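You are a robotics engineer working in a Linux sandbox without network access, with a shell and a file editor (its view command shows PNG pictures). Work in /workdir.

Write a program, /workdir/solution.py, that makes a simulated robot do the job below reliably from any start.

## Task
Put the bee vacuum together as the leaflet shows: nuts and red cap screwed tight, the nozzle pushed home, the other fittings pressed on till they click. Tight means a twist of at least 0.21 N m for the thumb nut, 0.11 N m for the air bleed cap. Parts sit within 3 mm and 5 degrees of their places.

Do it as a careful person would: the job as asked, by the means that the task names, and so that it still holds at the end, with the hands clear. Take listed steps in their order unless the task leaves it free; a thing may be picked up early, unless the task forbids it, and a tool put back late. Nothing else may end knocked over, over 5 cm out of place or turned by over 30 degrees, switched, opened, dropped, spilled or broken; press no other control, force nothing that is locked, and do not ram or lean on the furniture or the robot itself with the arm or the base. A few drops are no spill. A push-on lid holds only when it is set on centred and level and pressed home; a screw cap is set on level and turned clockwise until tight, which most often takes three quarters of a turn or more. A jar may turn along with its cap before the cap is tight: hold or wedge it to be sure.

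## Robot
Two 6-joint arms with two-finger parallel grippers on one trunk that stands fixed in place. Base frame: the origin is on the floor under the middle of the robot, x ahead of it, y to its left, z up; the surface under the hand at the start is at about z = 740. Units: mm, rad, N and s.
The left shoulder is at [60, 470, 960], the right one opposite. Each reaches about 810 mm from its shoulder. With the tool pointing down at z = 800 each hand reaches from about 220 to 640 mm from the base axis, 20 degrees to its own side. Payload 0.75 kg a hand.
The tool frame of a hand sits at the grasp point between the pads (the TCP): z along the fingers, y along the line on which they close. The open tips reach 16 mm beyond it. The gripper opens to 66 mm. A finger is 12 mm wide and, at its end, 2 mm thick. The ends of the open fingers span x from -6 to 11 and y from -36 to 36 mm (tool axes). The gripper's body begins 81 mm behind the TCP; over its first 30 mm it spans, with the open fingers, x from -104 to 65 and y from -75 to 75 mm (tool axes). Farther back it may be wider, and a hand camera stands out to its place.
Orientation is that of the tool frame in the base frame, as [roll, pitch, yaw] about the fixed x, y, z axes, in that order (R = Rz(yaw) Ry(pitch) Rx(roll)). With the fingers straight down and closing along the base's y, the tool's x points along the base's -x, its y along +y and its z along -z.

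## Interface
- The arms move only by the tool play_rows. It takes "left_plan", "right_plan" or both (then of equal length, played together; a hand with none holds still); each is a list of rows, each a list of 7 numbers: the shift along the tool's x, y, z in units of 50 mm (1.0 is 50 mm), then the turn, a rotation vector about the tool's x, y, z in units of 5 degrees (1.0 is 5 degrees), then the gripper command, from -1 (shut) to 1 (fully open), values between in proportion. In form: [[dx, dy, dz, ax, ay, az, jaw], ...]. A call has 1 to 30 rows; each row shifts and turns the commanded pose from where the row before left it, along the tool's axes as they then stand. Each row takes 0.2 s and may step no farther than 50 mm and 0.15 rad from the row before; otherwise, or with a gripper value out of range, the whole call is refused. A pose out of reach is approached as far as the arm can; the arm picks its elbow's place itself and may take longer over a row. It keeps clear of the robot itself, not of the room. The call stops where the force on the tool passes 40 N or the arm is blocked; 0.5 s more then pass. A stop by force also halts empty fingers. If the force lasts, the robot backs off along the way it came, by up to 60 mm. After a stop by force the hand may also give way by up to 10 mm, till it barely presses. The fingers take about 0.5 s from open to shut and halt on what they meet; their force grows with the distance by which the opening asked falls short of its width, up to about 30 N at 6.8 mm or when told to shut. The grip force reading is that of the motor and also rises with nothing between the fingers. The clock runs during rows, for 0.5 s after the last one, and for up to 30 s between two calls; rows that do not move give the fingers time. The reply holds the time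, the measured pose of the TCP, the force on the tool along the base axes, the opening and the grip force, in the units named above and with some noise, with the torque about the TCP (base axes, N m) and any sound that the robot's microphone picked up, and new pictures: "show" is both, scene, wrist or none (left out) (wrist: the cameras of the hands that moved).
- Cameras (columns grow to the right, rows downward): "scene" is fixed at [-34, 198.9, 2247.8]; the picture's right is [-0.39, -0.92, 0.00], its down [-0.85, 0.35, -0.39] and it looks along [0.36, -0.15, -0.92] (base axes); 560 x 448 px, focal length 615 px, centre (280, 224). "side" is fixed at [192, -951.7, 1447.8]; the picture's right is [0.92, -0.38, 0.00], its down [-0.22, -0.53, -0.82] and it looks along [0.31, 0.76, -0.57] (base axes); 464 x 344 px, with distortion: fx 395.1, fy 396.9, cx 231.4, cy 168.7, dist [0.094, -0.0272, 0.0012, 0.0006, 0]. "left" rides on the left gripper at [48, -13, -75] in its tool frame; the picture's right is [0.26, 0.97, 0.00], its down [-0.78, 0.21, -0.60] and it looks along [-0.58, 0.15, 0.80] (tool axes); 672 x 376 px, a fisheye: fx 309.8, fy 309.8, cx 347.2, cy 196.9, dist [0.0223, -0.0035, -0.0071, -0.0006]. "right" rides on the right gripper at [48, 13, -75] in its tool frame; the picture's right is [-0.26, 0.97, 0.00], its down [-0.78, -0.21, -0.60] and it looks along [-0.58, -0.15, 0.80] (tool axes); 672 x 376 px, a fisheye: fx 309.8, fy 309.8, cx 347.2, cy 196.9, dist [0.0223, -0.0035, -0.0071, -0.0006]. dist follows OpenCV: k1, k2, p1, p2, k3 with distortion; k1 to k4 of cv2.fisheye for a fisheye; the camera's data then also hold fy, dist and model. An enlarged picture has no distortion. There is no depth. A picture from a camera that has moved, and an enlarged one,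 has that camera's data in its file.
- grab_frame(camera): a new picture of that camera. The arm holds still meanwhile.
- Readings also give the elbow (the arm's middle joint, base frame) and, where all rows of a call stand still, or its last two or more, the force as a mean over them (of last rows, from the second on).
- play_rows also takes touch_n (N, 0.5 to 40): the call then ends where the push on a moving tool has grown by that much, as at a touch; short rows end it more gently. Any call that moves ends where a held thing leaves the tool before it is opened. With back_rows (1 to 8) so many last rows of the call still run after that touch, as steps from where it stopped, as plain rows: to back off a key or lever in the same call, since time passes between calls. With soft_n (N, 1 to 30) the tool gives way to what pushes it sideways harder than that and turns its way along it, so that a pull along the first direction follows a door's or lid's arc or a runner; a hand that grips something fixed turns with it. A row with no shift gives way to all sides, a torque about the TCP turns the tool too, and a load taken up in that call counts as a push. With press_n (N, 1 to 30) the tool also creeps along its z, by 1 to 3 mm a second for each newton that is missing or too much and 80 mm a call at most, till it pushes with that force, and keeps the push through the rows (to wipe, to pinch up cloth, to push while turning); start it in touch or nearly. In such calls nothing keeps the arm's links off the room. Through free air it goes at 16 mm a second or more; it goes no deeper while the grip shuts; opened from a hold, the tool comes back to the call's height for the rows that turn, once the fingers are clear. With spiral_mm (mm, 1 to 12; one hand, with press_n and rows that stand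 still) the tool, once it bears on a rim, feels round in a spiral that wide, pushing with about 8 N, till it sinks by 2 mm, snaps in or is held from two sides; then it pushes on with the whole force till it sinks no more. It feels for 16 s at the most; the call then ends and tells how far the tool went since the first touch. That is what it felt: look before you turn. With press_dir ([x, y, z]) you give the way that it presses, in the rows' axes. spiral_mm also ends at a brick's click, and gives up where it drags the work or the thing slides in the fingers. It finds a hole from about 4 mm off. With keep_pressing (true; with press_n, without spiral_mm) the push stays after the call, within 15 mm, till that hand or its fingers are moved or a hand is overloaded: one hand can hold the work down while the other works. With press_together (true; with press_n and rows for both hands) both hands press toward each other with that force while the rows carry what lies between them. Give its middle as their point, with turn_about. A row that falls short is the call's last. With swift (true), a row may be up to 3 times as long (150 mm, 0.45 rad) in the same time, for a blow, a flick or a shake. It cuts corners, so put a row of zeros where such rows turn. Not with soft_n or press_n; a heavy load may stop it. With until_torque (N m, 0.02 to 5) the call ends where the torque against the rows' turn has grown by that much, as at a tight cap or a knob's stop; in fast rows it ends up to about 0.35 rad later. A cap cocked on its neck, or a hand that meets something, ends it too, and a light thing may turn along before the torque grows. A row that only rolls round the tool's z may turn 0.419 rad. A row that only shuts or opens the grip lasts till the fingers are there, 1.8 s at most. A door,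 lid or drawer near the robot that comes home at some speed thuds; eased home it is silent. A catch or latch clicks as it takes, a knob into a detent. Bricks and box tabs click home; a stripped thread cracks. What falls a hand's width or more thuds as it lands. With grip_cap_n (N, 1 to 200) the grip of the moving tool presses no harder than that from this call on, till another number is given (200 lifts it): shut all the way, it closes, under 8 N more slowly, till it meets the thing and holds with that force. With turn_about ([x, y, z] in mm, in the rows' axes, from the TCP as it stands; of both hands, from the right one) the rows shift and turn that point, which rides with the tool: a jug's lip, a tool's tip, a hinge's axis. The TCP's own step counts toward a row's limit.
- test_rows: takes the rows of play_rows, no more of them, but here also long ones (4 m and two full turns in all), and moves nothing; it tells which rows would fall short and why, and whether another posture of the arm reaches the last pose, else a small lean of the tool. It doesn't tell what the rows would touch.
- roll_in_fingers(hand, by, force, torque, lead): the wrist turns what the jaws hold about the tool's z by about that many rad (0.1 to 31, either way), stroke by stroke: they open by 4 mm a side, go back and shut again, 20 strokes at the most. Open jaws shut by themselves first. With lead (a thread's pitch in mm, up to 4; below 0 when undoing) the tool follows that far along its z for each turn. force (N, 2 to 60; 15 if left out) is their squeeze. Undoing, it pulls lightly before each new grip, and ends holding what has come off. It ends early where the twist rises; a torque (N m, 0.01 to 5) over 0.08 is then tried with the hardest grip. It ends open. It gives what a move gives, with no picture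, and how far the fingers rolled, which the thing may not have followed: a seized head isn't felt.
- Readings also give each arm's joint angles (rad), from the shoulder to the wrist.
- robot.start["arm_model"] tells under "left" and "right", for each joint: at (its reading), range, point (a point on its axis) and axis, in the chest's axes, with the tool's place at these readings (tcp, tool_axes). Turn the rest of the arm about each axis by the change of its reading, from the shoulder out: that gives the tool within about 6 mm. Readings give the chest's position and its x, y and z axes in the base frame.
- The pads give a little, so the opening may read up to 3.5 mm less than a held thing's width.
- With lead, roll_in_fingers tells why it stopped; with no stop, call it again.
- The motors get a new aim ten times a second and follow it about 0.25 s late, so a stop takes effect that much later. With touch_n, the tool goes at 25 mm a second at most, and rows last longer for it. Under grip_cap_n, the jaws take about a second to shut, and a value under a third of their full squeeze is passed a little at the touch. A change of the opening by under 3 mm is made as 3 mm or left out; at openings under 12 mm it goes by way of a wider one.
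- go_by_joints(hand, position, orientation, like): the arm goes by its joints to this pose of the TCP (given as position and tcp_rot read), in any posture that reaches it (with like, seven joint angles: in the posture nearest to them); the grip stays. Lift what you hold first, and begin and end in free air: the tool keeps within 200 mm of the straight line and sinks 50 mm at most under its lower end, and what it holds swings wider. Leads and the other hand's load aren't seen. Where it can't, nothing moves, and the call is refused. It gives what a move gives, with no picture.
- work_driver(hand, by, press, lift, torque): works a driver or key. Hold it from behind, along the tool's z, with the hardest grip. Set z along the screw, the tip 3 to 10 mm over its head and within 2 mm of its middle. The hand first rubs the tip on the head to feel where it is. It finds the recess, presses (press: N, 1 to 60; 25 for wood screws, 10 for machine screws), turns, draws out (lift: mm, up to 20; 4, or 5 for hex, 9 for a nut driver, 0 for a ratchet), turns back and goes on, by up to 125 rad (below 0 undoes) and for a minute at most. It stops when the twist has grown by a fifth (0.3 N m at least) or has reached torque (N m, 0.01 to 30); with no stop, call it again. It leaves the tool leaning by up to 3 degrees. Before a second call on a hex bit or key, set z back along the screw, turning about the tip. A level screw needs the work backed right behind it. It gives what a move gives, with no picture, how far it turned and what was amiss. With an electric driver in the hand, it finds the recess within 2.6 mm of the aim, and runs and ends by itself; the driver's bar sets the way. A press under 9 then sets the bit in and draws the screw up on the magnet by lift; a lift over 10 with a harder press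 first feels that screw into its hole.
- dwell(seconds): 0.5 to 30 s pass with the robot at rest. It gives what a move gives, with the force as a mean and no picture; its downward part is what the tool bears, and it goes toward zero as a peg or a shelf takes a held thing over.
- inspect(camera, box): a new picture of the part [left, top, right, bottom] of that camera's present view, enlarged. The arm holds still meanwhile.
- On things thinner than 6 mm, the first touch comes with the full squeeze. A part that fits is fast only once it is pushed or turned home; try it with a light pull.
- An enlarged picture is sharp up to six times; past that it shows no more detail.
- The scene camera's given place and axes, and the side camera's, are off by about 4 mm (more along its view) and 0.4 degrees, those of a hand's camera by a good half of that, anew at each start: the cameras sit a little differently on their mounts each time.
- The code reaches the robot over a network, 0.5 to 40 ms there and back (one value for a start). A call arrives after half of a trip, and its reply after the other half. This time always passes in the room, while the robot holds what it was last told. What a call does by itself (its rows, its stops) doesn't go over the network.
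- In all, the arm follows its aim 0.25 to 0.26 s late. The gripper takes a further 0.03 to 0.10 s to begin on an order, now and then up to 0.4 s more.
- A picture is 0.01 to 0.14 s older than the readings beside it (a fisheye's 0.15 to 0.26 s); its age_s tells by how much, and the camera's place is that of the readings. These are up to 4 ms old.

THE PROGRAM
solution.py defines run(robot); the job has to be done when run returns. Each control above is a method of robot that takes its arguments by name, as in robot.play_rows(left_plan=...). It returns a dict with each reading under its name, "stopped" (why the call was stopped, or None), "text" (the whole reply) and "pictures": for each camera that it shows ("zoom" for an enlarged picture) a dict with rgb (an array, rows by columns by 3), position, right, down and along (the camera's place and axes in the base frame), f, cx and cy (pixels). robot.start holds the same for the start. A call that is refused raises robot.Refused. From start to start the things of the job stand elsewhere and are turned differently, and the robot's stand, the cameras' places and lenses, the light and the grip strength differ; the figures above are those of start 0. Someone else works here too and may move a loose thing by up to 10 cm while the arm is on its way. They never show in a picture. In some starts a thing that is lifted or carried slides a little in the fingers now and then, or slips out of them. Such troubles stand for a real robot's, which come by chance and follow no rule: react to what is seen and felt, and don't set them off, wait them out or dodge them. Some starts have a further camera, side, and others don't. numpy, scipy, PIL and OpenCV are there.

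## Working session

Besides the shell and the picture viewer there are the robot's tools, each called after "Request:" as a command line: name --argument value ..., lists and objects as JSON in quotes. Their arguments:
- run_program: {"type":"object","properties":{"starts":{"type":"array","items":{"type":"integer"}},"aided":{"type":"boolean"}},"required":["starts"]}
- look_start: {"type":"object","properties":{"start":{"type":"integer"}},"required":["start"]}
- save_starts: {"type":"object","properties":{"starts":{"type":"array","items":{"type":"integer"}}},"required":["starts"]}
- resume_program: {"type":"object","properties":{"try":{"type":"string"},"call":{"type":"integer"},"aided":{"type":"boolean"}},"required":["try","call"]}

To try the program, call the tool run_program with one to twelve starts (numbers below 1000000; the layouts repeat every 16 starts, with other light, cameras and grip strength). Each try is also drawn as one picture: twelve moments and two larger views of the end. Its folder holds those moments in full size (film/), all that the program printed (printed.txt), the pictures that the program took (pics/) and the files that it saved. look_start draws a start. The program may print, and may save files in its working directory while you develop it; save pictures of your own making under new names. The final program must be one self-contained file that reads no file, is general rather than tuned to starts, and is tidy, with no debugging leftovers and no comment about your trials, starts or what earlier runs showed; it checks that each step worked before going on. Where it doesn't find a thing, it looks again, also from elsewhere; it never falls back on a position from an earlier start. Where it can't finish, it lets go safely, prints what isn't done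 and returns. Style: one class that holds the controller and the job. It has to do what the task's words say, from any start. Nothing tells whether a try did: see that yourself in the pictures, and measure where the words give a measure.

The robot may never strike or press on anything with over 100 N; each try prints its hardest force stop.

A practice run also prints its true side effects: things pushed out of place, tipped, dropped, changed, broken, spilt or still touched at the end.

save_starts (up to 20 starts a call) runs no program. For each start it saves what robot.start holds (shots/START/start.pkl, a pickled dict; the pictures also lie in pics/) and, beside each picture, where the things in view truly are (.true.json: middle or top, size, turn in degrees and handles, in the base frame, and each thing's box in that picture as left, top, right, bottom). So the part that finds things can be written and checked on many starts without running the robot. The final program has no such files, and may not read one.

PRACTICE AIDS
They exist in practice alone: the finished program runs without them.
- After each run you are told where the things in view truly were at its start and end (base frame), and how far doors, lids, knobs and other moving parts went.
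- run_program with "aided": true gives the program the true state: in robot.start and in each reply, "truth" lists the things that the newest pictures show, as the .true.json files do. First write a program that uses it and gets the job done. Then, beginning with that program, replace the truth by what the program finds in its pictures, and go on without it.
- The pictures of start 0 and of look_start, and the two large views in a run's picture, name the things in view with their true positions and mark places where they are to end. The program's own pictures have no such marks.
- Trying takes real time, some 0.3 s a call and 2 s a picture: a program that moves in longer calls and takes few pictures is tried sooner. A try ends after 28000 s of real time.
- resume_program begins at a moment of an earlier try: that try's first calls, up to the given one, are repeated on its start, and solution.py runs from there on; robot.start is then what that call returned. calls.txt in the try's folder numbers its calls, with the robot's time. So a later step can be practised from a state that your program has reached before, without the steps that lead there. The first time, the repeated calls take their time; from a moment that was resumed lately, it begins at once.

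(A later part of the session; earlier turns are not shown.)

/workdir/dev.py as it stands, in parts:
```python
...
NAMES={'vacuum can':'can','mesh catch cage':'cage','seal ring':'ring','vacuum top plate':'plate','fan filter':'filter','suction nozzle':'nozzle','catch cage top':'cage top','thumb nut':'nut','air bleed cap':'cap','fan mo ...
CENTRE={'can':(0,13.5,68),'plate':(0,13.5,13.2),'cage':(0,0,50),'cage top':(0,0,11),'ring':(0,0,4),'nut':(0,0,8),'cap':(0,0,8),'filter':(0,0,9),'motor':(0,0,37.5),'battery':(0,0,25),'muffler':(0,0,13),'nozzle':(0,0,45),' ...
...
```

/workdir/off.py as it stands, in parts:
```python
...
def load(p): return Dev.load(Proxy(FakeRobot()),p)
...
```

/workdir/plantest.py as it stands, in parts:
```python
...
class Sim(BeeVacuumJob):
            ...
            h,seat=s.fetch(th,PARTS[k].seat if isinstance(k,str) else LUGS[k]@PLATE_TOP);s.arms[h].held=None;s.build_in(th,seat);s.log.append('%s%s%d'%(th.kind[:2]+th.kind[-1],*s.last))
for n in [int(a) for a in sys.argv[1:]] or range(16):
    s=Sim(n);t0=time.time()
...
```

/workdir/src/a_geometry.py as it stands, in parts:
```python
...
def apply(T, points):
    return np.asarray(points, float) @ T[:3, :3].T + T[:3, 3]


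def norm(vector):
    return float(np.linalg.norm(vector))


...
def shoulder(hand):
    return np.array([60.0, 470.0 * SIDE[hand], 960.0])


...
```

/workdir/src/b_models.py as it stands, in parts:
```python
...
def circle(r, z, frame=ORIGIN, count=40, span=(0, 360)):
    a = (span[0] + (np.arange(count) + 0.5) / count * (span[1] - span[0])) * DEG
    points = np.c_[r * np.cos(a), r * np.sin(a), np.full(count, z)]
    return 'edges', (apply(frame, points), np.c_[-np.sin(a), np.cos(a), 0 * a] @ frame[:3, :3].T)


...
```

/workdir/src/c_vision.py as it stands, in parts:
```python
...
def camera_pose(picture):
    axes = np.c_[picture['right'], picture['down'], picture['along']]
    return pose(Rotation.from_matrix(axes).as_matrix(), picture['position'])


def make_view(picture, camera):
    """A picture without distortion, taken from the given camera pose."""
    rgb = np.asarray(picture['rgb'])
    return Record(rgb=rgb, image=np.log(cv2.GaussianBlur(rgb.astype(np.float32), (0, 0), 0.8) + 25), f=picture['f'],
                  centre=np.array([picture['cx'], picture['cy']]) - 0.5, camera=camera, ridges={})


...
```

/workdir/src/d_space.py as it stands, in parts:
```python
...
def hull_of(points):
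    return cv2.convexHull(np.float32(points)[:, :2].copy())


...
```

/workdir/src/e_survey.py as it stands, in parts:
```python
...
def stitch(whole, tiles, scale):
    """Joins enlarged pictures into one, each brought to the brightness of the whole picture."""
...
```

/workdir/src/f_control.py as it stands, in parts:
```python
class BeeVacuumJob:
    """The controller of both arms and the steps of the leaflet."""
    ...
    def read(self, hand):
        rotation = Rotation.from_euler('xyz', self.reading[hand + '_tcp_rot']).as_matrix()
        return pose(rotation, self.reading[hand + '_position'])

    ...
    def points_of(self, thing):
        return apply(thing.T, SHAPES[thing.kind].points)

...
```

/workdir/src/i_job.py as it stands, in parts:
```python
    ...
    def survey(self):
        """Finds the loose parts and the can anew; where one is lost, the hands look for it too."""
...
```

```bash
cd /workdir; cat src/b_models.py | sed -n 60,176p; cat src/e_survey.py
```

```text
LUGS = [at(yaw=angle * DEG) @ at(98) for angle in (90, 200, 340)]
BETWEEN_LUGS = ((100, 190), (210, 330), (350, 440))
MOTOR_SEAT = at(-44, 24)
BLEED_NECK = at(0, -57)
BATTERY_BAY = at(49, 20)
ELBOW_TUBE = pose(rot(x=np.pi / 2), (0, 0, 55))
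PEG = at(65, 0, 8)
LEAN_ON_PEG = pose(rot(x=7 * DEG))
CRADLE = pose(rot(y=-np.pi / 2), (0, 1, 25))


def can_model():
    pieces = [tube(75, 72, 0, 120), tube(83, 72, 108.5, 114), tube(75, 0, 0, 3), circle(75, 0), flank(75, 0, 75, 100),
              circle(75, 120), circle(72, 120, count=60), circle(60, 20)]
    pieces += [circle(83, z, count=20, span=span) for span in BETWEEN_LUGS for z in (108.5, 114)]
    for lug in LUGS:
        pieces += [block((-20, -11, 107), (11, 11, 112.5), lug), line((11, -11, 112.5), (11, 11, 112.5), lug, 6),
                   tube(3, 0, 112.5, 134, lug), flank(3, 112.5, 3, 133, lug, 5), circle(2, 136, lug, 8)]
        pieces += [line((-15, y, 112.5), (11, y, 112.5), lug, 6) for y in (-11, 11)]
    return model(pieces)


def plate_model():
    seat, neck = MOTOR_SEAT, BLEED_NECK
    pieces = [tube(83, 0, 0, 5), tube(82, 0, 0, 6),
              tube(15, 12, 6, 25), circle(13.8, 26, count=24), circle(11.9, 26), circle(15, 6, count=24),
              tube(24, 20, 6, 12.8, seat), tube(22.8, 21.2, 6, 14, seat), circle(24, 6, seat), circle(20, 6, seat),
              circle(23.3, 13.5, seat, 24), circle(4, 6, seat, 8),
              tube(11, 7, 6, 15.5, neck), circle(9.5, 17, neck, 14), circle(6.9, 17, neck, 20)]
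    pieces += [circle(4, 6, seat @ at(yaw=k * 60 * DEG) @ at(12), 8) for k in range(6)]
    pieces += [circle(r, z, count=20, span=span) for span in BETWEEN_LUGS for r, z in ((82, 6), (83, 5))]
    for lug in LUGS:
        pieces += [circle(12, 6, lug, 14, (-86, 86)), circle(12, 0, lug, 8, (-86, 86)), tube(12, 0, 0, 6, lug),
                   block((-18, -11, 0), (0, 11, 6), lug)]
        pieces += [line((-16, y, 6), (-4, y, 6), lug, 4) for y in (-11, 11)]
    for bay in (BATTERY_BAY, BATTERY_BAY @ at(yaw=np.pi)):
        pieces += [block((15.5, -26.5, 6), (18.5, 26.5, 16), bay), block((-18.5, 23.5, 6), (18.5, 26.5, 16), bay)]
        for x, y, z in ((18.5, 26.5, 6), (18.5, 26.5, 18), (15.5, 23.5, 6)):
            pieces += [line((x, -y, z), (x, y, z), bay, 8), line((-x, y, z), (x, y, z), bay, 6)]
    return model(pieces)


def battery_model():
    pieces = [block((-15, -23, 0), (15, 23, 16.4)), block((-14.5, -22.5, 0), (14.5, 22.5, 49))]
    for frame in (ORIGIN, at(yaw=np.pi)):
        for x, y, z in ((15, 23, 0), (15, 23, 16.4), (14.5, 22.5, 49)):
            pieces += [line((x, -y, z), (x, y, z), frame, 14), line((-x, y, z), (x, y, z), frame)]
        for y in (-1, 1):
            pieces += [line((15, 23 * y, 0), (15, 23 * y, 16), frame, 4), line((14.4, 22.5 * y, 16), (14.4, 22.5 * y, 49), frame)]
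    return model(pieces, 0.2)


def elbow_model():
    pieces = [circle(18.5, 0), circle(18.5, 23, count=24), circle(15.2, 0, count=20), flank(18.5, 0, 18.5, 23, count=10),
              tube(18.5, 15.2, 0, 23.5), tube(14, 0, 21, 40), flank(14, 27, 14, 40, count=4)]
    for k, angle in enumerate((np.arange(18) + 0.5) * 5 * DEG):
        frame = pose(rot(x=angle), (0, -15 * (1 - np.cos(angle)), 40 + 15 * np.sin(angle)))
        pieces += [flank(14, -2, 14, 2, frame, 1)] + [tube(13.8, 0, -3, 3, frame)] * (k % 3 == 1)
    return model(pieces + [tube(14, 0, 15, 75, ELBOW_TUBE), flank(14, 15, 14, 75, ELBOW_TUBE, 24),
                           circle(14, 75, ELBOW_TUBE), circle(11.4, 75, ELBOW_TUBE, 24)])


def board_model():
    pieces = [block((-100, -27.7, 0), (93, 27.7, 8)), tube(14, 0, 0, 16, PEG), circle(14, 16, PEG), circle(14, 0, PEG, 20),
              flank(14, 0, 14, 16, PEG, 5), circle(2.9, 8, at(25), 8), circle(2.9, 8, at(-91), 8)]
    pieces += [line((-100, y, 8), (93, y, 8), count=24) for y in (-27.7, 27.7)]
    pieces += [line((x, -27.7, 8), (x, 27.7, 8)) for x in (-100, 93)]
    pieces += [block((x - 3, -22.5, 8), (x + 3, 22.5, 21)) for x in (-49, -5.5)]
    return model(pieces, 0.15)


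def leaflet_model():
    face = pose(rot(y=31 * DEG), (0, 0, 2))
    corners = [(0, -210, 0), (0, 210, 0), (0, 210, 297), (0, -210, 297)]
    behind = [(0, 1, 0, 210), (0, -1, 0, 210), (0, 0, -1, 0), (1, 0, 0, 155), (*-face[:3, 0], 0)]
    return model([line(p, q, face, 40) for p, q in zip(corners, corners[1:] + corners[:1])] + [solid(behind)], 1.0)


def finger_corners(opening, back):
    """Corners of both fingers' cross-sections at a distance back from the tips."""
    return [(x, side * (opening / 2 + y), 16 - back) for side in (1, -1)
            for x in (-1.5 - 0.342 * back, 8.5 + 0.202 * back) for y in (0.091 * back, 1.67 + 0.429 * back)]


def finger_model(opening):
    tip, middle, far = (np.reshape(finger_corners(opening, back), (2, 4, 3)) for back in (0, 25, 30))
    pieces = []
    for k, side in enumerate((1, -1)):
        pieces += [line(tip[k, 2], tip[k, 0], count=8), line(tip[k, 0], far[k, 0], count=20),
                   line(tip[k, 3], middle[k, 3], count=20), line(tip[k, 2], tip[k, 3], count=2),
                   solid([(0, 0, 1, 16), (0, 0, -1, 90), (1, 0, 0.202, 11.7), (-1, 0, 0.342, 7),
                          (0, -side, -0.06, -opening / 2 - 1.7), (0, side, 0.429, opening / 2 + 8.5)])]
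    return model(pieces, 0.02)


SHAPES = {
    'can': can_model(),
    'cage': model([tube(50, 48, 86, 100), circle(50, 100, count=60), circle(48, 100, count=60), circle(49.5, 0),
                   circle(50, 86), flank(50, 5, 50, 100), tube(50, 48, 0, 86), tube(49, 0, 0, 3)]),
    'cage top': model(turned((50, 6), (50, 9), bore=11.85) + turned((15, 9), (15, 22), bore=11.85) + [circle(11.85, 22)]),
    'ring': model([tube(83.5, 75.5, 0, 8)] + [circle(r, z, count=120) for r in (83.5, 75.5) for z in (0, 8)]),
    'plate': plate_model(),
    'nut': model(turned((13.72, 5), (13.72, 16), bore=3.26) + [circle(3.26, 16, count=16)], 0.3),
    'cap': model(turned((14.3, 0), (14.3, 15.1)), 0.25),
    'filter': model(turned((19.5, 1.5), (19.5, 16.5)) + [circle(18, 0), circle(18, 18), tube(18, 0, 0, 18)], 0.15),
    'motor': model(turned((27, 0), (27, 33.3), (27, 45.7)) + [tube(27, 0, 45, 62), tube(25, 0, 62, 64.7), tube(17.5, 0, 64, 75)]
                   + [flank(27, 46, 27, 62), circle(26.2, 63.3, count=30), circle(17.2, 74.6, count=24)]
                   + [circle(r + d, 75.2, count=16) for r in (3.5, 7.5, 11.5) for d in (-0.7, 0.7)], 0.15),
    'battery': battery_model(),
    'muffler': model(turned((22.5, 0), (22.5, 22), (19, 26)), 0.15),
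    'elbow': elbow_model(),
    'board': board_model(),
    'leaflet': leaflet_model(),
    'tin': model(turned((43, 0), (43, 55)), 0.6),
    'nozzle': model([circle(17, 0), flank(17, 0, 17, 60), flank(17, 60, 11, 90), circle(11, 90),
                     circle(8.7, 90, count=20), tube(17, 8.7, 0, 60), tube(11, 8.7, 60, 90)]),
}


# ---------------------------------------------------------------- finding things anywhere on the table

# Red over green and blue over green, then the least and the most brightness: logarithms, against the table's wood.
GREEN, RED, ORANGE = (-0.27, 0.0, -1.2, 0.1), (0.33, -0.01, -0.8, 0.3), (0.24, -0.19, -0.6, 0.4)
YELLOW, BLUE = (-0.01, -0.27, -0.8, 0.5), (-0.3, 0.45, -0.8, 0.3)
PALE, DARK = (-0.07, 0.14, -0.35, 0.8), (-0.07, 0.15, -1.6, -0.25)
COLOURS = {'leaflet': PALE, 'can': GREEN, 'plate': PALE, 'ring': RED, 'tin': PALE, 'cage top': YELLOW, 'cage': YELLOW,
           'nozzle': BLUE, 'elbow': PALE, 'motor': DARK, 'muffler': BLUE, 'battery': ORANGE, 'filter': PALE, 'cap': RED,
           'nut': YELLOW}
MID_TABLE = np.array([(320, -300), (620, 300)])


def project(view, points):
    return pixels(view, apply(inv(view.camera), points))


def on_level(view, uv, z):
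    """The points at height z that these pixels show."""
    rays = np.c_[(np.reshape(uv, (-1, 2)) - view.centre) / view.f, np.ones(np.size(uv) // 2)] @ view.camera[:3, :3].T
    return view.camera[:3, 3] + rays * (z - view.camera[2, 3]) / np.minimum(rays[:, 2:], -0.05)


def pixels_over(view, extent, z):
    """The pixels that show a level rectangle, given by its least and its greatest x and y."""
    height, width = view.image.shape[:2]
    v, u = np.mgrid[2:height:4, 2:width:4]
    xy = on_level(view, np.c_[u.ravel(), v.ravel()], z)[:, :2]
    inside = np.all((xy > extent[0]) & (xy < extent[1]), axis=1).reshape(u.shape)
    return cv2.resize(inside.astype(np.uint8), (width, height), interpolation=cv2.INTER_NEAREST).astype(bool)


def pixels_beside(view, things):
    """The pixels that none of these things covers."""
    mask = np.zeros(view.image.shape[:2], np.uint8)
    for thing in things:
        points = apply(thing.T, SHAPES[thing.kind].points)
        if thing.kind == 'leaflet':
            points = np.r_[points, points * (1, 1, 0) + (0, 0, TABLE)]
        if apply(inv(view.camera), points)[:, 2].min() > 30 and thing.kind != 'board':
            cv2.fillConvexPoly(mask, cv2.convexHull(project(view, points).astype(np.int32)), 1)
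    return cv2.dilate(mask, np.ones((7, 7))) == 0


def stitch(whole, tiles, scale):
    """Joins enlarged pictures into one, each brought to the brightness of the whole picture."""
    size = scale * np.array(whole['rgb'].shape[1::-1])
    coarse = cv2.resize(np.asarray(whole['rgb']), tuple(size)).astype(np.float32)
    rgb = coarse.copy()
    for tile in tiles:
        k = scale * whole['f'] / tile['f']
        shift = scale * np.array([whole['cx'], whole['cy']]) - 0.5 - k * (np.array([tile['cx'], tile['cy']]) - 0.5)
        fine = cv2.warpAffine(np.float32(tile['rgb']), np.c_[k * np.eye(2), shift], tuple(size), borderValue=(-1e6,) * 3)
        inside = fine[..., 0] >= 0
        rgb[inside] = fine[inside] * np.median((coarse[inside][::17] + 1) / (fine[inside][::17] + 1), axis=0)
    return dict(whole, rgb=np.clip(rgb, 0, 255).astype(np.uint8), **{key: scale * whole[key] for key in ('f', 'cx', 'cy')})


def tones_of(view, wood):
    """Hue and brightness of each pixel against those of the wood, which most of the given pixels show."""
    red, green, blue = np.moveaxis(view.image - np.median(view.image[wood][::7], axis=0), 2, 0)
    return red - green, blue - green, (red + green + blue) / 3


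def coloured(tones, colour):
    """How well each pixel has this colour, from 0 to 1."""
    red, blue, darkest, brightest = colour
    along = (tones[0] * red + tones[1] * blue) / (red ** 2 + blue ** 2)
    aside = abs(tones[1] * red - tones[0] * blue) / (red ** 2 + blue ** 2)
    return np.clip(2 * (along - 0.6 * aside - 0.2), 0, 1) * ((along < 2.4) & (tones[2] > darkest) & (tones[2] < brightest))


def unlike_wood(tones):
    return np.clip(12 * (np.hypot(tones[0], tones[1]) - 0.05), 0, 1)


def table_extent(view, tones):
    """The least and the greatest x and y of the table top, as far as the view shows it."""
    wood = (np.hypot(tones[0], tones[1]) < 0.07 + np.clip(tones[2], 0, 0.04)) & (abs(tones[2]) < 0.4)
    wood = cv2.medianBlur(wood.astype(np.uint8), 11)
    for operation, size in ((cv2.MORPH_OPEN, 5), (cv2.MORPH_CLOSE, 25), (cv2.MORPH_OPEN, 45)):
        wood = cv2.morphologyEx(wood, operation, np.ones((size, size)))
    _, labels, sizes, _ = cv2.connectedComponentsWithStats(wood)
    uv = np.argwhere(labels == 1 + sizes[1:, cv2.CC_STAT_AREA].argmax())[::5, ::-1]
    return np.percentile(on_level(view, uv, TABLE)[:, :2], (0.3, 99.7), axis=0)


def filling(shape):
    """Points spread through a shape's bodies."""
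    points = np.random.default_rng(0).uniform(shape.low, shape.high, (3000, 3))
    return points[distance_to(shape, points) < 0][:150]


def resting(kind, turn):
    """The pose of a thing that lies on the table, turned like this."""
    return pose(turn, (0, 0, -(SHAPES[kind].points @ turn[2]).min()))


def rests(kind):
    """The poses in which a thing is left on the table."""
    if kind == 'elbow':
        turns = rot(x=37 * DEG), rot(x=18 * DEG), rot(y=99 * DEG), rot(y=-99 * DEG)
        return [resting(kind, turn) for turn in turns] + [at(z=PEG[2, 3] + 1) @ LEAN_ON_PEG]
    return [CRADLE if kind == 'nozzle' else ORIGIN]


def blobs(view, colour, kind, rest, table):
    """Places on the table where an outlined patch of colour has about the size of such a thing, the clearest first."""
    height = TABLE + apply(rest, filling(SHAPES[kind]))[:, 2].mean()
    allowed = pixels_over(view, table, height)
    if not allowed.any():
        return
    middle = on_level(view, np.argwhere(allowed)[:, ::-1].mean(0), TABLE)[0]
    half = int(disc_of(SHAPES[kind], rest)[2] * view.f / norm(middle - view.camera[:3, 3])) + 2
    colour, wide = (colour * allowed).astype(np.float32), int(1.2 * half)
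    ridges = ridge_maps(view, 0)
    outlined = np.min([cv2.blur(m, (wide + 1,) * 2) for m in ridges[::2] + ridges[1::2]], axis=0)
    clarity = cv2.blur(colour, (2 * half + 1,) * 2) - cv2.blur(colour, (4 * half + 1,) * 2)
    clarity *= cv2.resize(outlined, clarity.shape[::-1]) + 0.001
    least = 0.03 * clarity.max() + 1e-6
    for _ in range(8):
        v, u = np.unravel_index(clarity.argmax(), clarity.shape)
        if clarity[v, u] <= least:
            return
        clarity[max(v - half, 0):v + half + 1, max(u - half, 0):u + half + 1] = 0
        top, left = max(v - wide, 0), max(u - wide, 0)
        moments = cv2.moments(colour[top:v + wide + 1, left:u + wide + 1])
        yield on_level(view, (left + moments['m10'] / moments['m00'], top + moments['m01'] / moments['m00']), height)[0, :2]


def spot(view, colour, kind, poses, table, blockers, least):
    """The best fit of a thing, resting in one of these poses, among the patches of its colour; or None."""
    shape, body, best = SHAPES[kind], filling(SHAPES[kind]), None
    radius = disc_of(shape, poses[0])[2]
    for x, y in blobs(view, colour, kind, poses[0], table):
        scale = norm((x, y, TABLE) - view.camera[:3, 3]) / view.f
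        pitch, options = max(2.5 * scale, radius / 22), []
        for rest in poses:
            level = abs(rest[2, 2]) > 0.99 and PARTS[kind].round
            within, yaws = (8 + 0.7 * radius, (0,)) if level else (8 + 0.25 * radius, span(12 * DEG, 1.5 * pitch / radius))
            for yaw in range(0, 360, 360 if level else 24):
                T = at(x, y, TABLE, yaw * DEG) @ at(*-apply(rest, body).mean(0)[:2]) @ rest
                options.append(search(view, shape, T, around(T, within, pitch, (0,), yaws), blockers, pitch / scale))
        for T, _ in sorted(options, key=lambda option: -option[1])[:3]:
            lean = 0.1 if kind == 'elbow' else 0.02 if kind == 'leaflet' else 0.003
            found = fit(view, shape, T, (9, 9, 0.5, lean, lean, 0.2), blockers, (7, 5, 3, 2.5))
            uv = project(view, apply(found.T, body))
            uv = uv[in_picture(view, uv)].astype(int)
            found.colour = colour[uv[:, 1], uv[:, 0]].mean() if len(uv) else 0.0
            found.quality = found.share + 0.6 * found.colour
            if found.colour > 0.25 and found.share > least and (best is None or found.quality > best.quality):
                best = found
        if best and best.quality > 1.2:
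            break
    return best
```

View /workdir/start0/pics/000_scene.png

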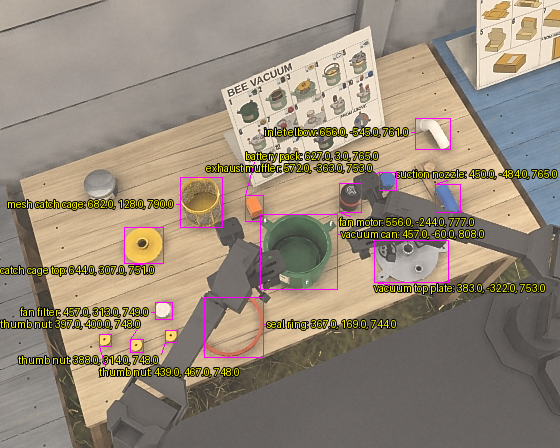

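```bash
cd /workdir; cat off.py; (timeout 280 python plantest.py 0 1 2 3 4 5 6 7 > /tmp/p1.txt 2>&1 &) ; timeout 280 python plantest.py 8 9 10 11 12 13 14 15 > /tmp/p2.txt 2>&1; sleep 5; cat /tmp/p1.txt /tmp/p2.txt
```

```text
exec(open('/workdir/dev.py').read())
class FakeRobot:
    class Refused(Exception): pass
    start={}
def load(p): return Dev.load(Proxy(FakeRobot()),p)
def pic(path):
    j=json.load(open(path.replace('.png','.json')));j['rgb']=cv2.imread(path)[...,::-1].copy()
    return j
def hview(s,hand,path,width):
    p=pic(path);arm=s.arms[hand]
    read=joints(hand,camera_pose(p)@inv(arm.given_mount));v=make_view(p,forward(hand,read+arm.offset)@arm.mount)
    v.read,v.tool=read,forward(hand,read+arm.offset);v.fingers=(finger_model(width),v.tool);return v
0 11s [L34 cage>581,491] caeL24 capL24 rigL0 pulll pleR34 nutL0 nutL0 nutL0 capL0 firL0 [R0 motor>298,-91] morL12 FAIL no hand can bring the battery to its place
1 4s [R44 cage>392,-705] caeR0 FAIL the ring is in the way of the can
2 7s caeL24 capL12 rigL0 pulll pleR34 nutL0 nutL0 [L12 nut>554,339] nutL0 capL0 firL0 FAIL no hand can bring the motor to its place
3 32s [R44 cage>524,-381] caeR0 [L0 ring>657,312] [L0 cap>508,382] [L0 nut>388,382] [L0 nut>508,282] [L0 nut>448,282] pullr capL12 rigL0 pleR34 nutL0 nutL0 nutL0 capL0 firL0 [R0 motor>281,-84] morL12 bayR34 [R24 muffler>276,-28] murL0 [R8 elbow>562,-631] elwR47 noeR20
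4 20s missing:['leaflet', 'tin'] [L44 cage>575,-28] caeR24 capL24 rigL24 [L0 nut>358,414] pullr pleR34 nutL0 nutL0 [L12 nut>498,434] nutL0 capL0 firL0 [R12 motor>292,-91] morL12 bayR34 [R0 muffler>287,-36] murL0 [R7 elbow>560,-535] elwR47 noeR20
5 16s caeL0 capL0 rigL0 [L0 nut>182,0] pulll pleR34 nutL0 nutL0 [L12 nut>562,419] nutL0 capL0 firL0 morL24 bayR34 [R0 muffler>190,28] murL0 [R7 elbow>510,-288] elwR47 noeR20
6 24s caeL24 capL24 rigL0 [R0 nut>210,-28] pulll pleR34 nutL0 nutL0 nutL0 capL0 firL0 [R0 motor>224,-35] morL0 [R0 battery>224,-34] bayL0 [R0 muffler>219,-39] murL0 [R38 elbow>472,-440] elwR47 FAIL no hand can bring the nozzle to its place
8 5s [R56 cage>315,-679] caeR0 FAIL the ring is in the way of the can
9 10s caeL0 capL12 rigL0 pulll [L34 plate>522,451] pleL0 nutL0 nutL0 nutL0 capL0 firL0 morL24 bayL12 [R0 muffler>254,-76] murL0 FAIL no hand can bring the elbow to its place
10 21s caeL24 capL24 rigL0 [L12 nut>241,-20] pulll pleR34 nutL0 nutL0 nutL0 capL0 firL12 [R0 motor>254,-27] morL0 [R24 battery>255,-26] bayL0 [R0 muffler>250,-71] murL0 [R7 elbow>509,-474] elwR47 FAIL no hand can bring the nozzle to its place
11 6s [L56 cage>375,587] caeL0 capL12 rigL0 pulll pleR34 nutL0 [L24 nut>579,490] nutL0 FAIL no hand can bring the nut to its place
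12 20s missing:['leaflet', 'tin'] [L34 cage>565,481] caeL24 capL24 rigL0 pulll pleR34 nutL0 nutL0 nutL0 capL0 firL0 [R24 motor>242,-21] morL0 [R0 battery>242,-21] bayL0 [R0 muffler>237,-26] murL0 [R31 elbow>510,-485] elwR47 FAIL no hand can bring the nozzle to its place
13 19s [L34 cage>269,-210] caeR0 capL24 rigL0 [L0 nut>513,473] pulll pleR34 nutL0 nutL0 nutL0 capL0 firL0 [R12 motor>246,-13] morL0 bayR34 [R0 muffler>242,-77] murL0 [R37 elbow>504,-496] elwR47 FAIL no hand can bring the nozzle to its place
14 15s missing:['leaflet', 'tin'] [L0 ring>398,404] [L24 nut>528,214] pullr caeL24 [L34 cage top>605,431] capL0 rigL0 pleR34 nutL0 nutL0 nutL0 capL0 firL0 [R44 motor>342,-111] morL24 bayR34 [R12 muffler>337,-96] murL12 [R7 elbow>610,-535] elwR47 noeR20
15 22s missing:['leaflet', 'tin'] [L44 cage>315,-208] caeR0 [L0 ring>628,404] [L0 filter>444,420] [L12 nut>278,-65] [L0 nut>338,354] pullr capL12 rigL0 pleR34 nutL0 nutL0 nutL0 capL0 firL0 morL24 bayR34 [R24 muffler>287,-76] murL12 [R37 elbow>560,-535] elwR47 noeR20
```

```bash
cd /workdir; cat > lay.py <<'E'
import sys;sys.argv=['x','99'] if 0 else sys.argv
src=open('/workdir/plantest.py').read().split("for n in [int(a)")[0];exec(src)
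import cv2
ims=[]
for n in range(16):
    s=Sim(n);im=np.full((400,700,3),255,np.uint8)
    P=lambda p:(int(350-p[1]*0.42),int(400-(p[0]-50)*0.42))
    cv2.rectangle(im,P(s.table[0]),P(s.table[1]),(0,120,200),1)
    for h in HANDS:
        for r in(600,700): cv2.circle(im,P(shoulder(h)),int(r*.42),(200,200,200),1)
    for t in s.things:
        hull=hull_of(s.points_of(t))[:,0];cv2.polylines(im,[np.array([P(p) for p in hull])],True,(0,0,0),1);cv2.putText(im,t.kind[:3]+t.kind[-1],P(t.T[:2,3]),0,.4,(0,0,255),1)
    cv2.circle(im,P(SITE[:2,3]),int(109*.42),(0,160,0),1);cv2.putText(im,str(n),(5,20),0,.7,(255,0,0),2);ims.append(im)
cv2.imwrite('/tmp/lay.png',np.vstack([np.hstack(ims[i:i+4]) for i in range(0,16,4)])[:, :])
E
python lay.py; python -c "
import cv2;im=cv2.imread('/tmp/lay.png');cv2.imwrite('/tmp/lay_a.png',im[:800]);cv2.imwrite('/tmp/lay_b.png',im[800:])"
```

```text
(no output)
```

View /tmp/lay_a.png

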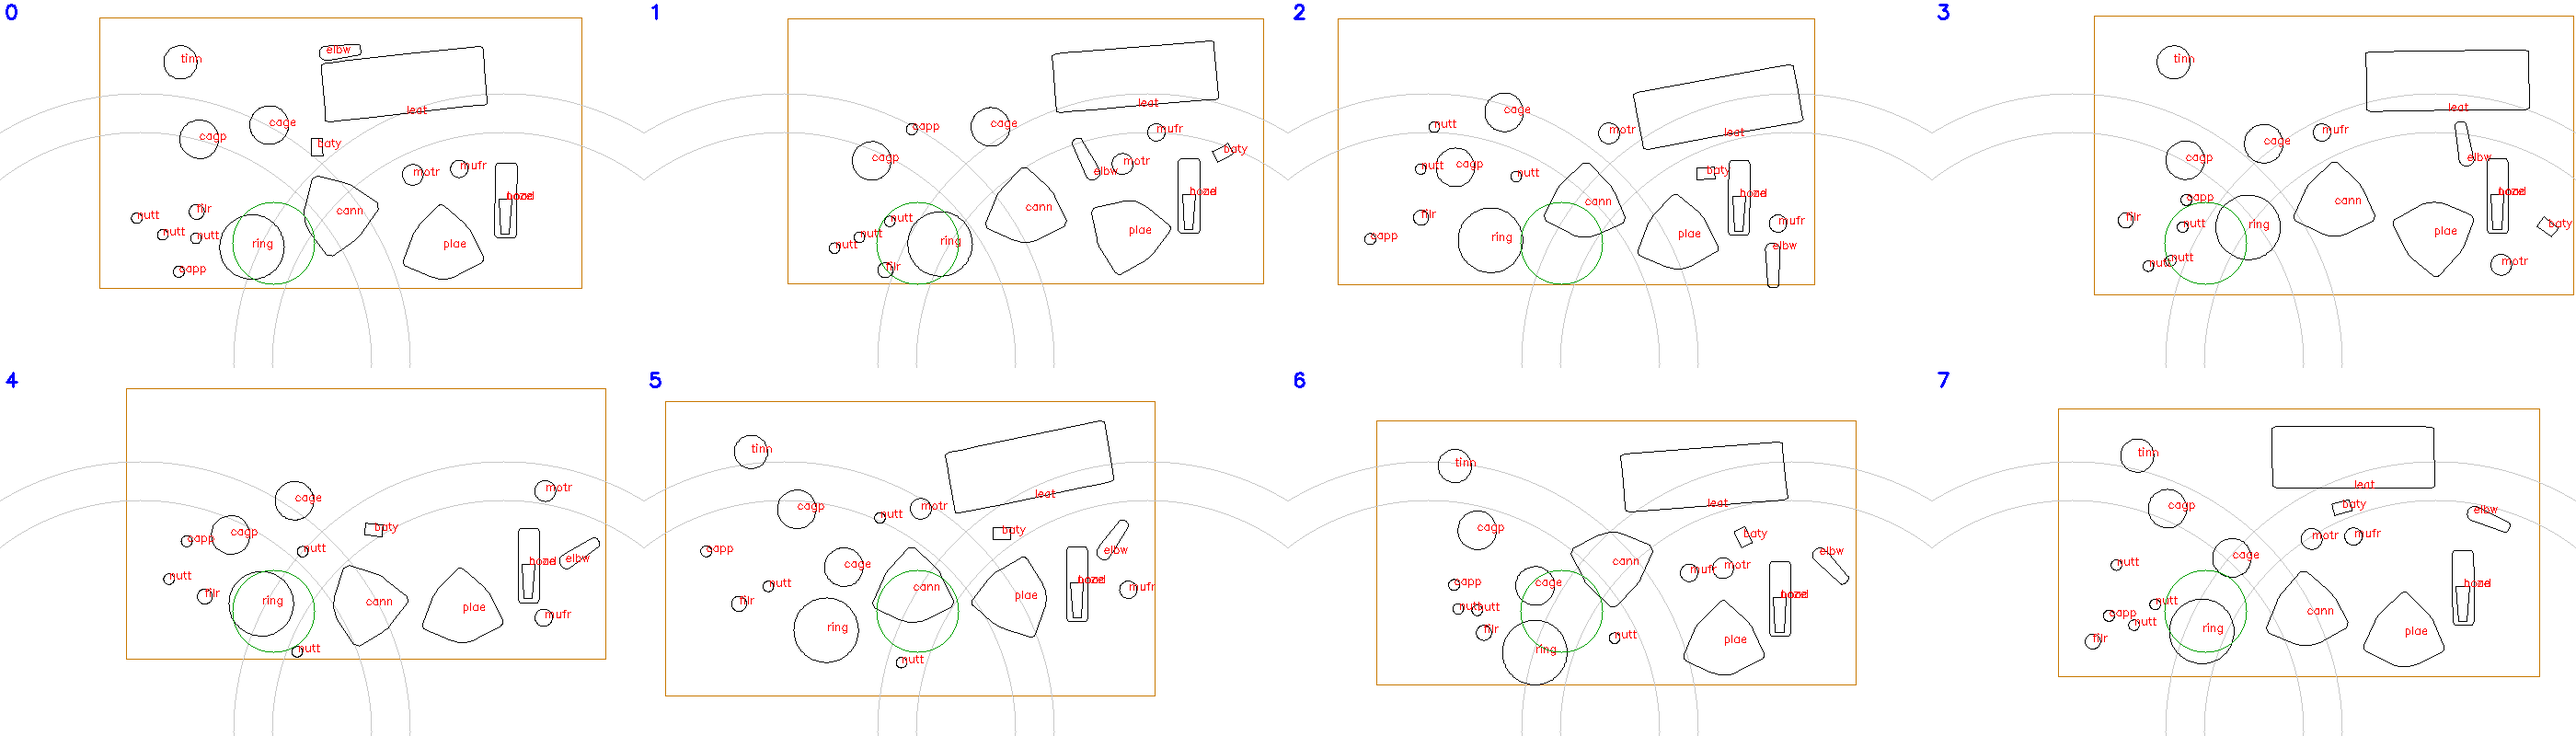

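View /tmp/lay_b.png

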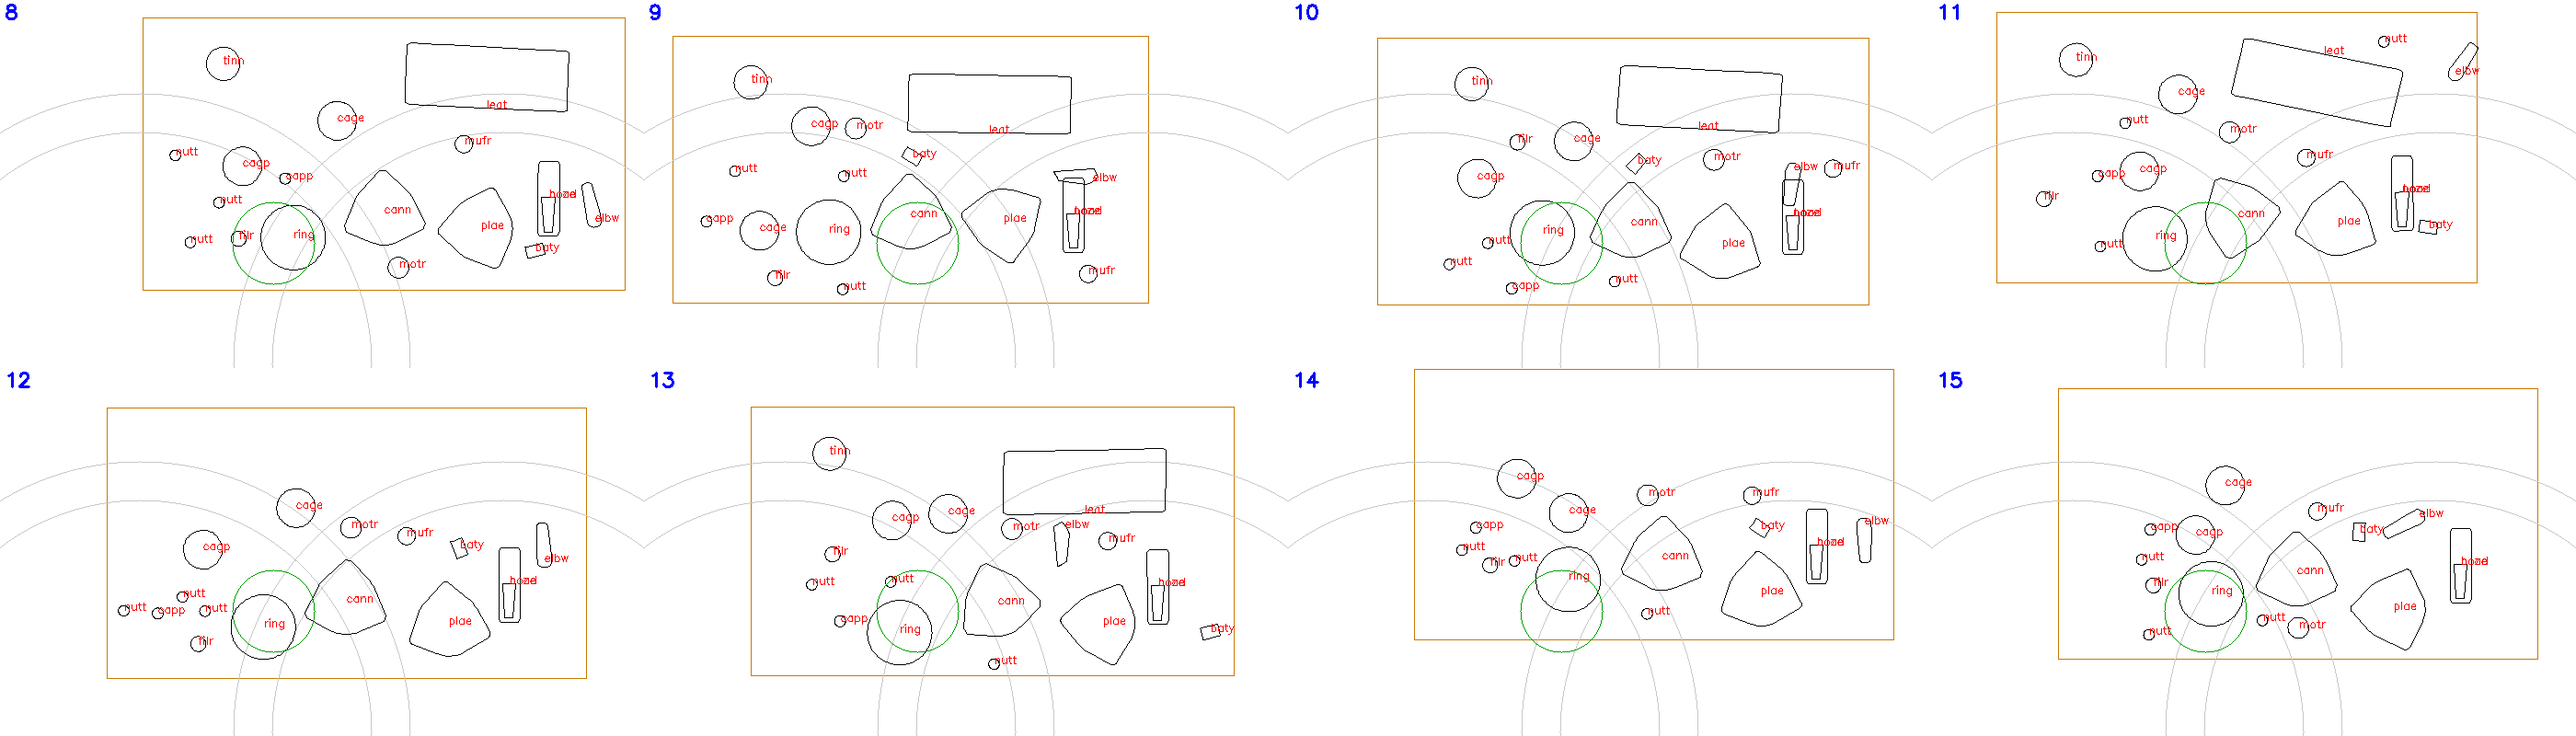

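```bash
cd /workdir; cat > svtest.py <<'E'
"""offline: the integrated survey on saved tiles, against the truth"""
exec(open('/workdir/off.py').read())
FILES=sorted(glob.glob('/workdir/runs/*/surv.pkl'))
want=[int(a) for a in sys.argv[1:]]
for f in FILES:
    st=int(f.split('start')[1].split('/')[0]);n=st%16
    if want and n not in want: continue
    s=BeeVacuumJob.__new__(BeeVacuumJob);s.parts=[Record(kind=k,T=None,seat=ORIGIN,built=k=='can',fast=False,lost=True,sought=False) for k in(*COLOURS,'nut','nut','board')]
    s.table=None;s.arms={h:Record(held=None,grasp=None) for h in HANDS};s.scene_shift=np.zeros(3)
    w,tiles,truth=pickle.load(open(f,'rb'));p=stitch(w,tiles,3);s.scene_view=lambda:make_view(p,camera_pose(p));s.hand_views=lambda:iter(());t0=time.time()
    try: s.survey()
    except RuntimeError as e: print('  ',e)
    pickle.dump((s.parts,s.table),open(f'/tmp/sv{n}.pkl','wb'))
    truth=truth if isinstance(truth,list) else sum(truth.values(),[])
    out=[]
    for th in s.things:
        ts=[t for t in truth if NAMES.get(t['name'])==th.kind]
        if not ts: continue
        c=apply(th.T,CENTRE[th.kind]);t=min(ts,key=lambda t:norm(c-t['centre']));d=norm(c-t['centre'])
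        if d>17: out.append(f"{th.kind} at {c[:2].round()} true {t['centre']}")
    print(st,n,'%.0fs'%(time.time()-t0),s.table.round().tolist(),[th.kind for th in s.parts if th.T is None],out,flush=True)
    cv2.imwrite(f'/tmp/sv{n}.jpg',p['rgb'][...,::-1])
E
(python svtest.py 0 1 2 3 5 6 > /tmp/p1.txt 2>&1 &); python svtest.py 7 8 9 10 11 13; sleep 6; cat /tmp/p1.txt
python - <<'E'
import json,glob,numpy as np
far={}
for n in range(16):
    t=json.load(open(glob.glob(f'/workdir/shots/{n}/pics/*scene.true.json')[0]));t=t if isinstance(t,list) else t.get('things',t)
    for x in t:
        if 'centre' in x:
            c=np.array(x['centre']);d=min(np.hypot(c[0]-60,c[1]-470),np.hypot(c[0]-60,c[1]+470));far.setdefault(x['name'],[]).append(round(d))
for k,v in far.items(): print(k,sorted(v)[-5:])
E
```

```text
23 7 11s [[203.0, -739.0], [897.0, 507.0]] [] []
24 8 9s [[251.0, -784.0], [957.0, 463.0]] [] []
25 9 10s [[217.0, -474.0], [907.0, 759.0]] [] []
26 10 11s [[213.0, -669.0], [903.0, 601.0]] [] []
27 11 19s [[271.0, -578.0], [969.0, 665.0]] [] ['elbow at [ 842. -541.] true [534.0, -479.0, 761.0]', 'nut at [ 894. -336.] true [673.0, 333.0, 748.0]']
29 13 10s [[205.0, -695.0], [900.0, 555.0]] [] []
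16 0 10s [[257.0, -673.0], [955.0, 575.0]] [] ['elbow at [868. -47.] true [656.0, -545.0, 761.0]']
17 1 25s [[267.0, -771.0], [955.0, 461.0]] ['tin'] []
18 2 10s [[265.0, -529.0], [954.0, 704.0]] ['tin'] []
19 3 10s [[239.0, -826.0], [960.0, 413.0]] [] []
21 5 11s [[153.0, -489.0], [915.0, 778.0]] [] []
22 6 10s [[182.0, -637.0], [866.0, 603.0]] [] []
vacuum can [571, 571, 579, 585, 625]
mesh catch cage [720, 731, 740, 751, 764]
seal ring [507, 511, 514, 536, 575]
vacuum top plate [380, 446, 453, 499, 509]
fan filter [427, 434, 461, 481, 620]
suction nozzle [406, 406, 413, 423, 445]
catch cage top [606, 616, 619, 635, 695]
thumb nut [545, 607, 612, 628, 628]
air bleed cap [513, 543, 562, 609, 692]
fan motor [660, 677, 717, 717, 757]
exhaust muffler [598, 620, 621, 648, 663]
battery pack [630, 638, 639, 653, 735]
inlet elbow [545, 550, 573, 573, 601]
```

```bash
cd /workdir; python -c "
import cv2,numpy as np
a=cv2.imread('/tmp/sv11.jpg');b=cv2.imread('/tmp/sv0.jpg')
cv2.imwrite('/tmp/a.jpg',np.hstack([a[150:950,300:1500],b[150:950,900:1500]]))"
```

```text
(no output)
```

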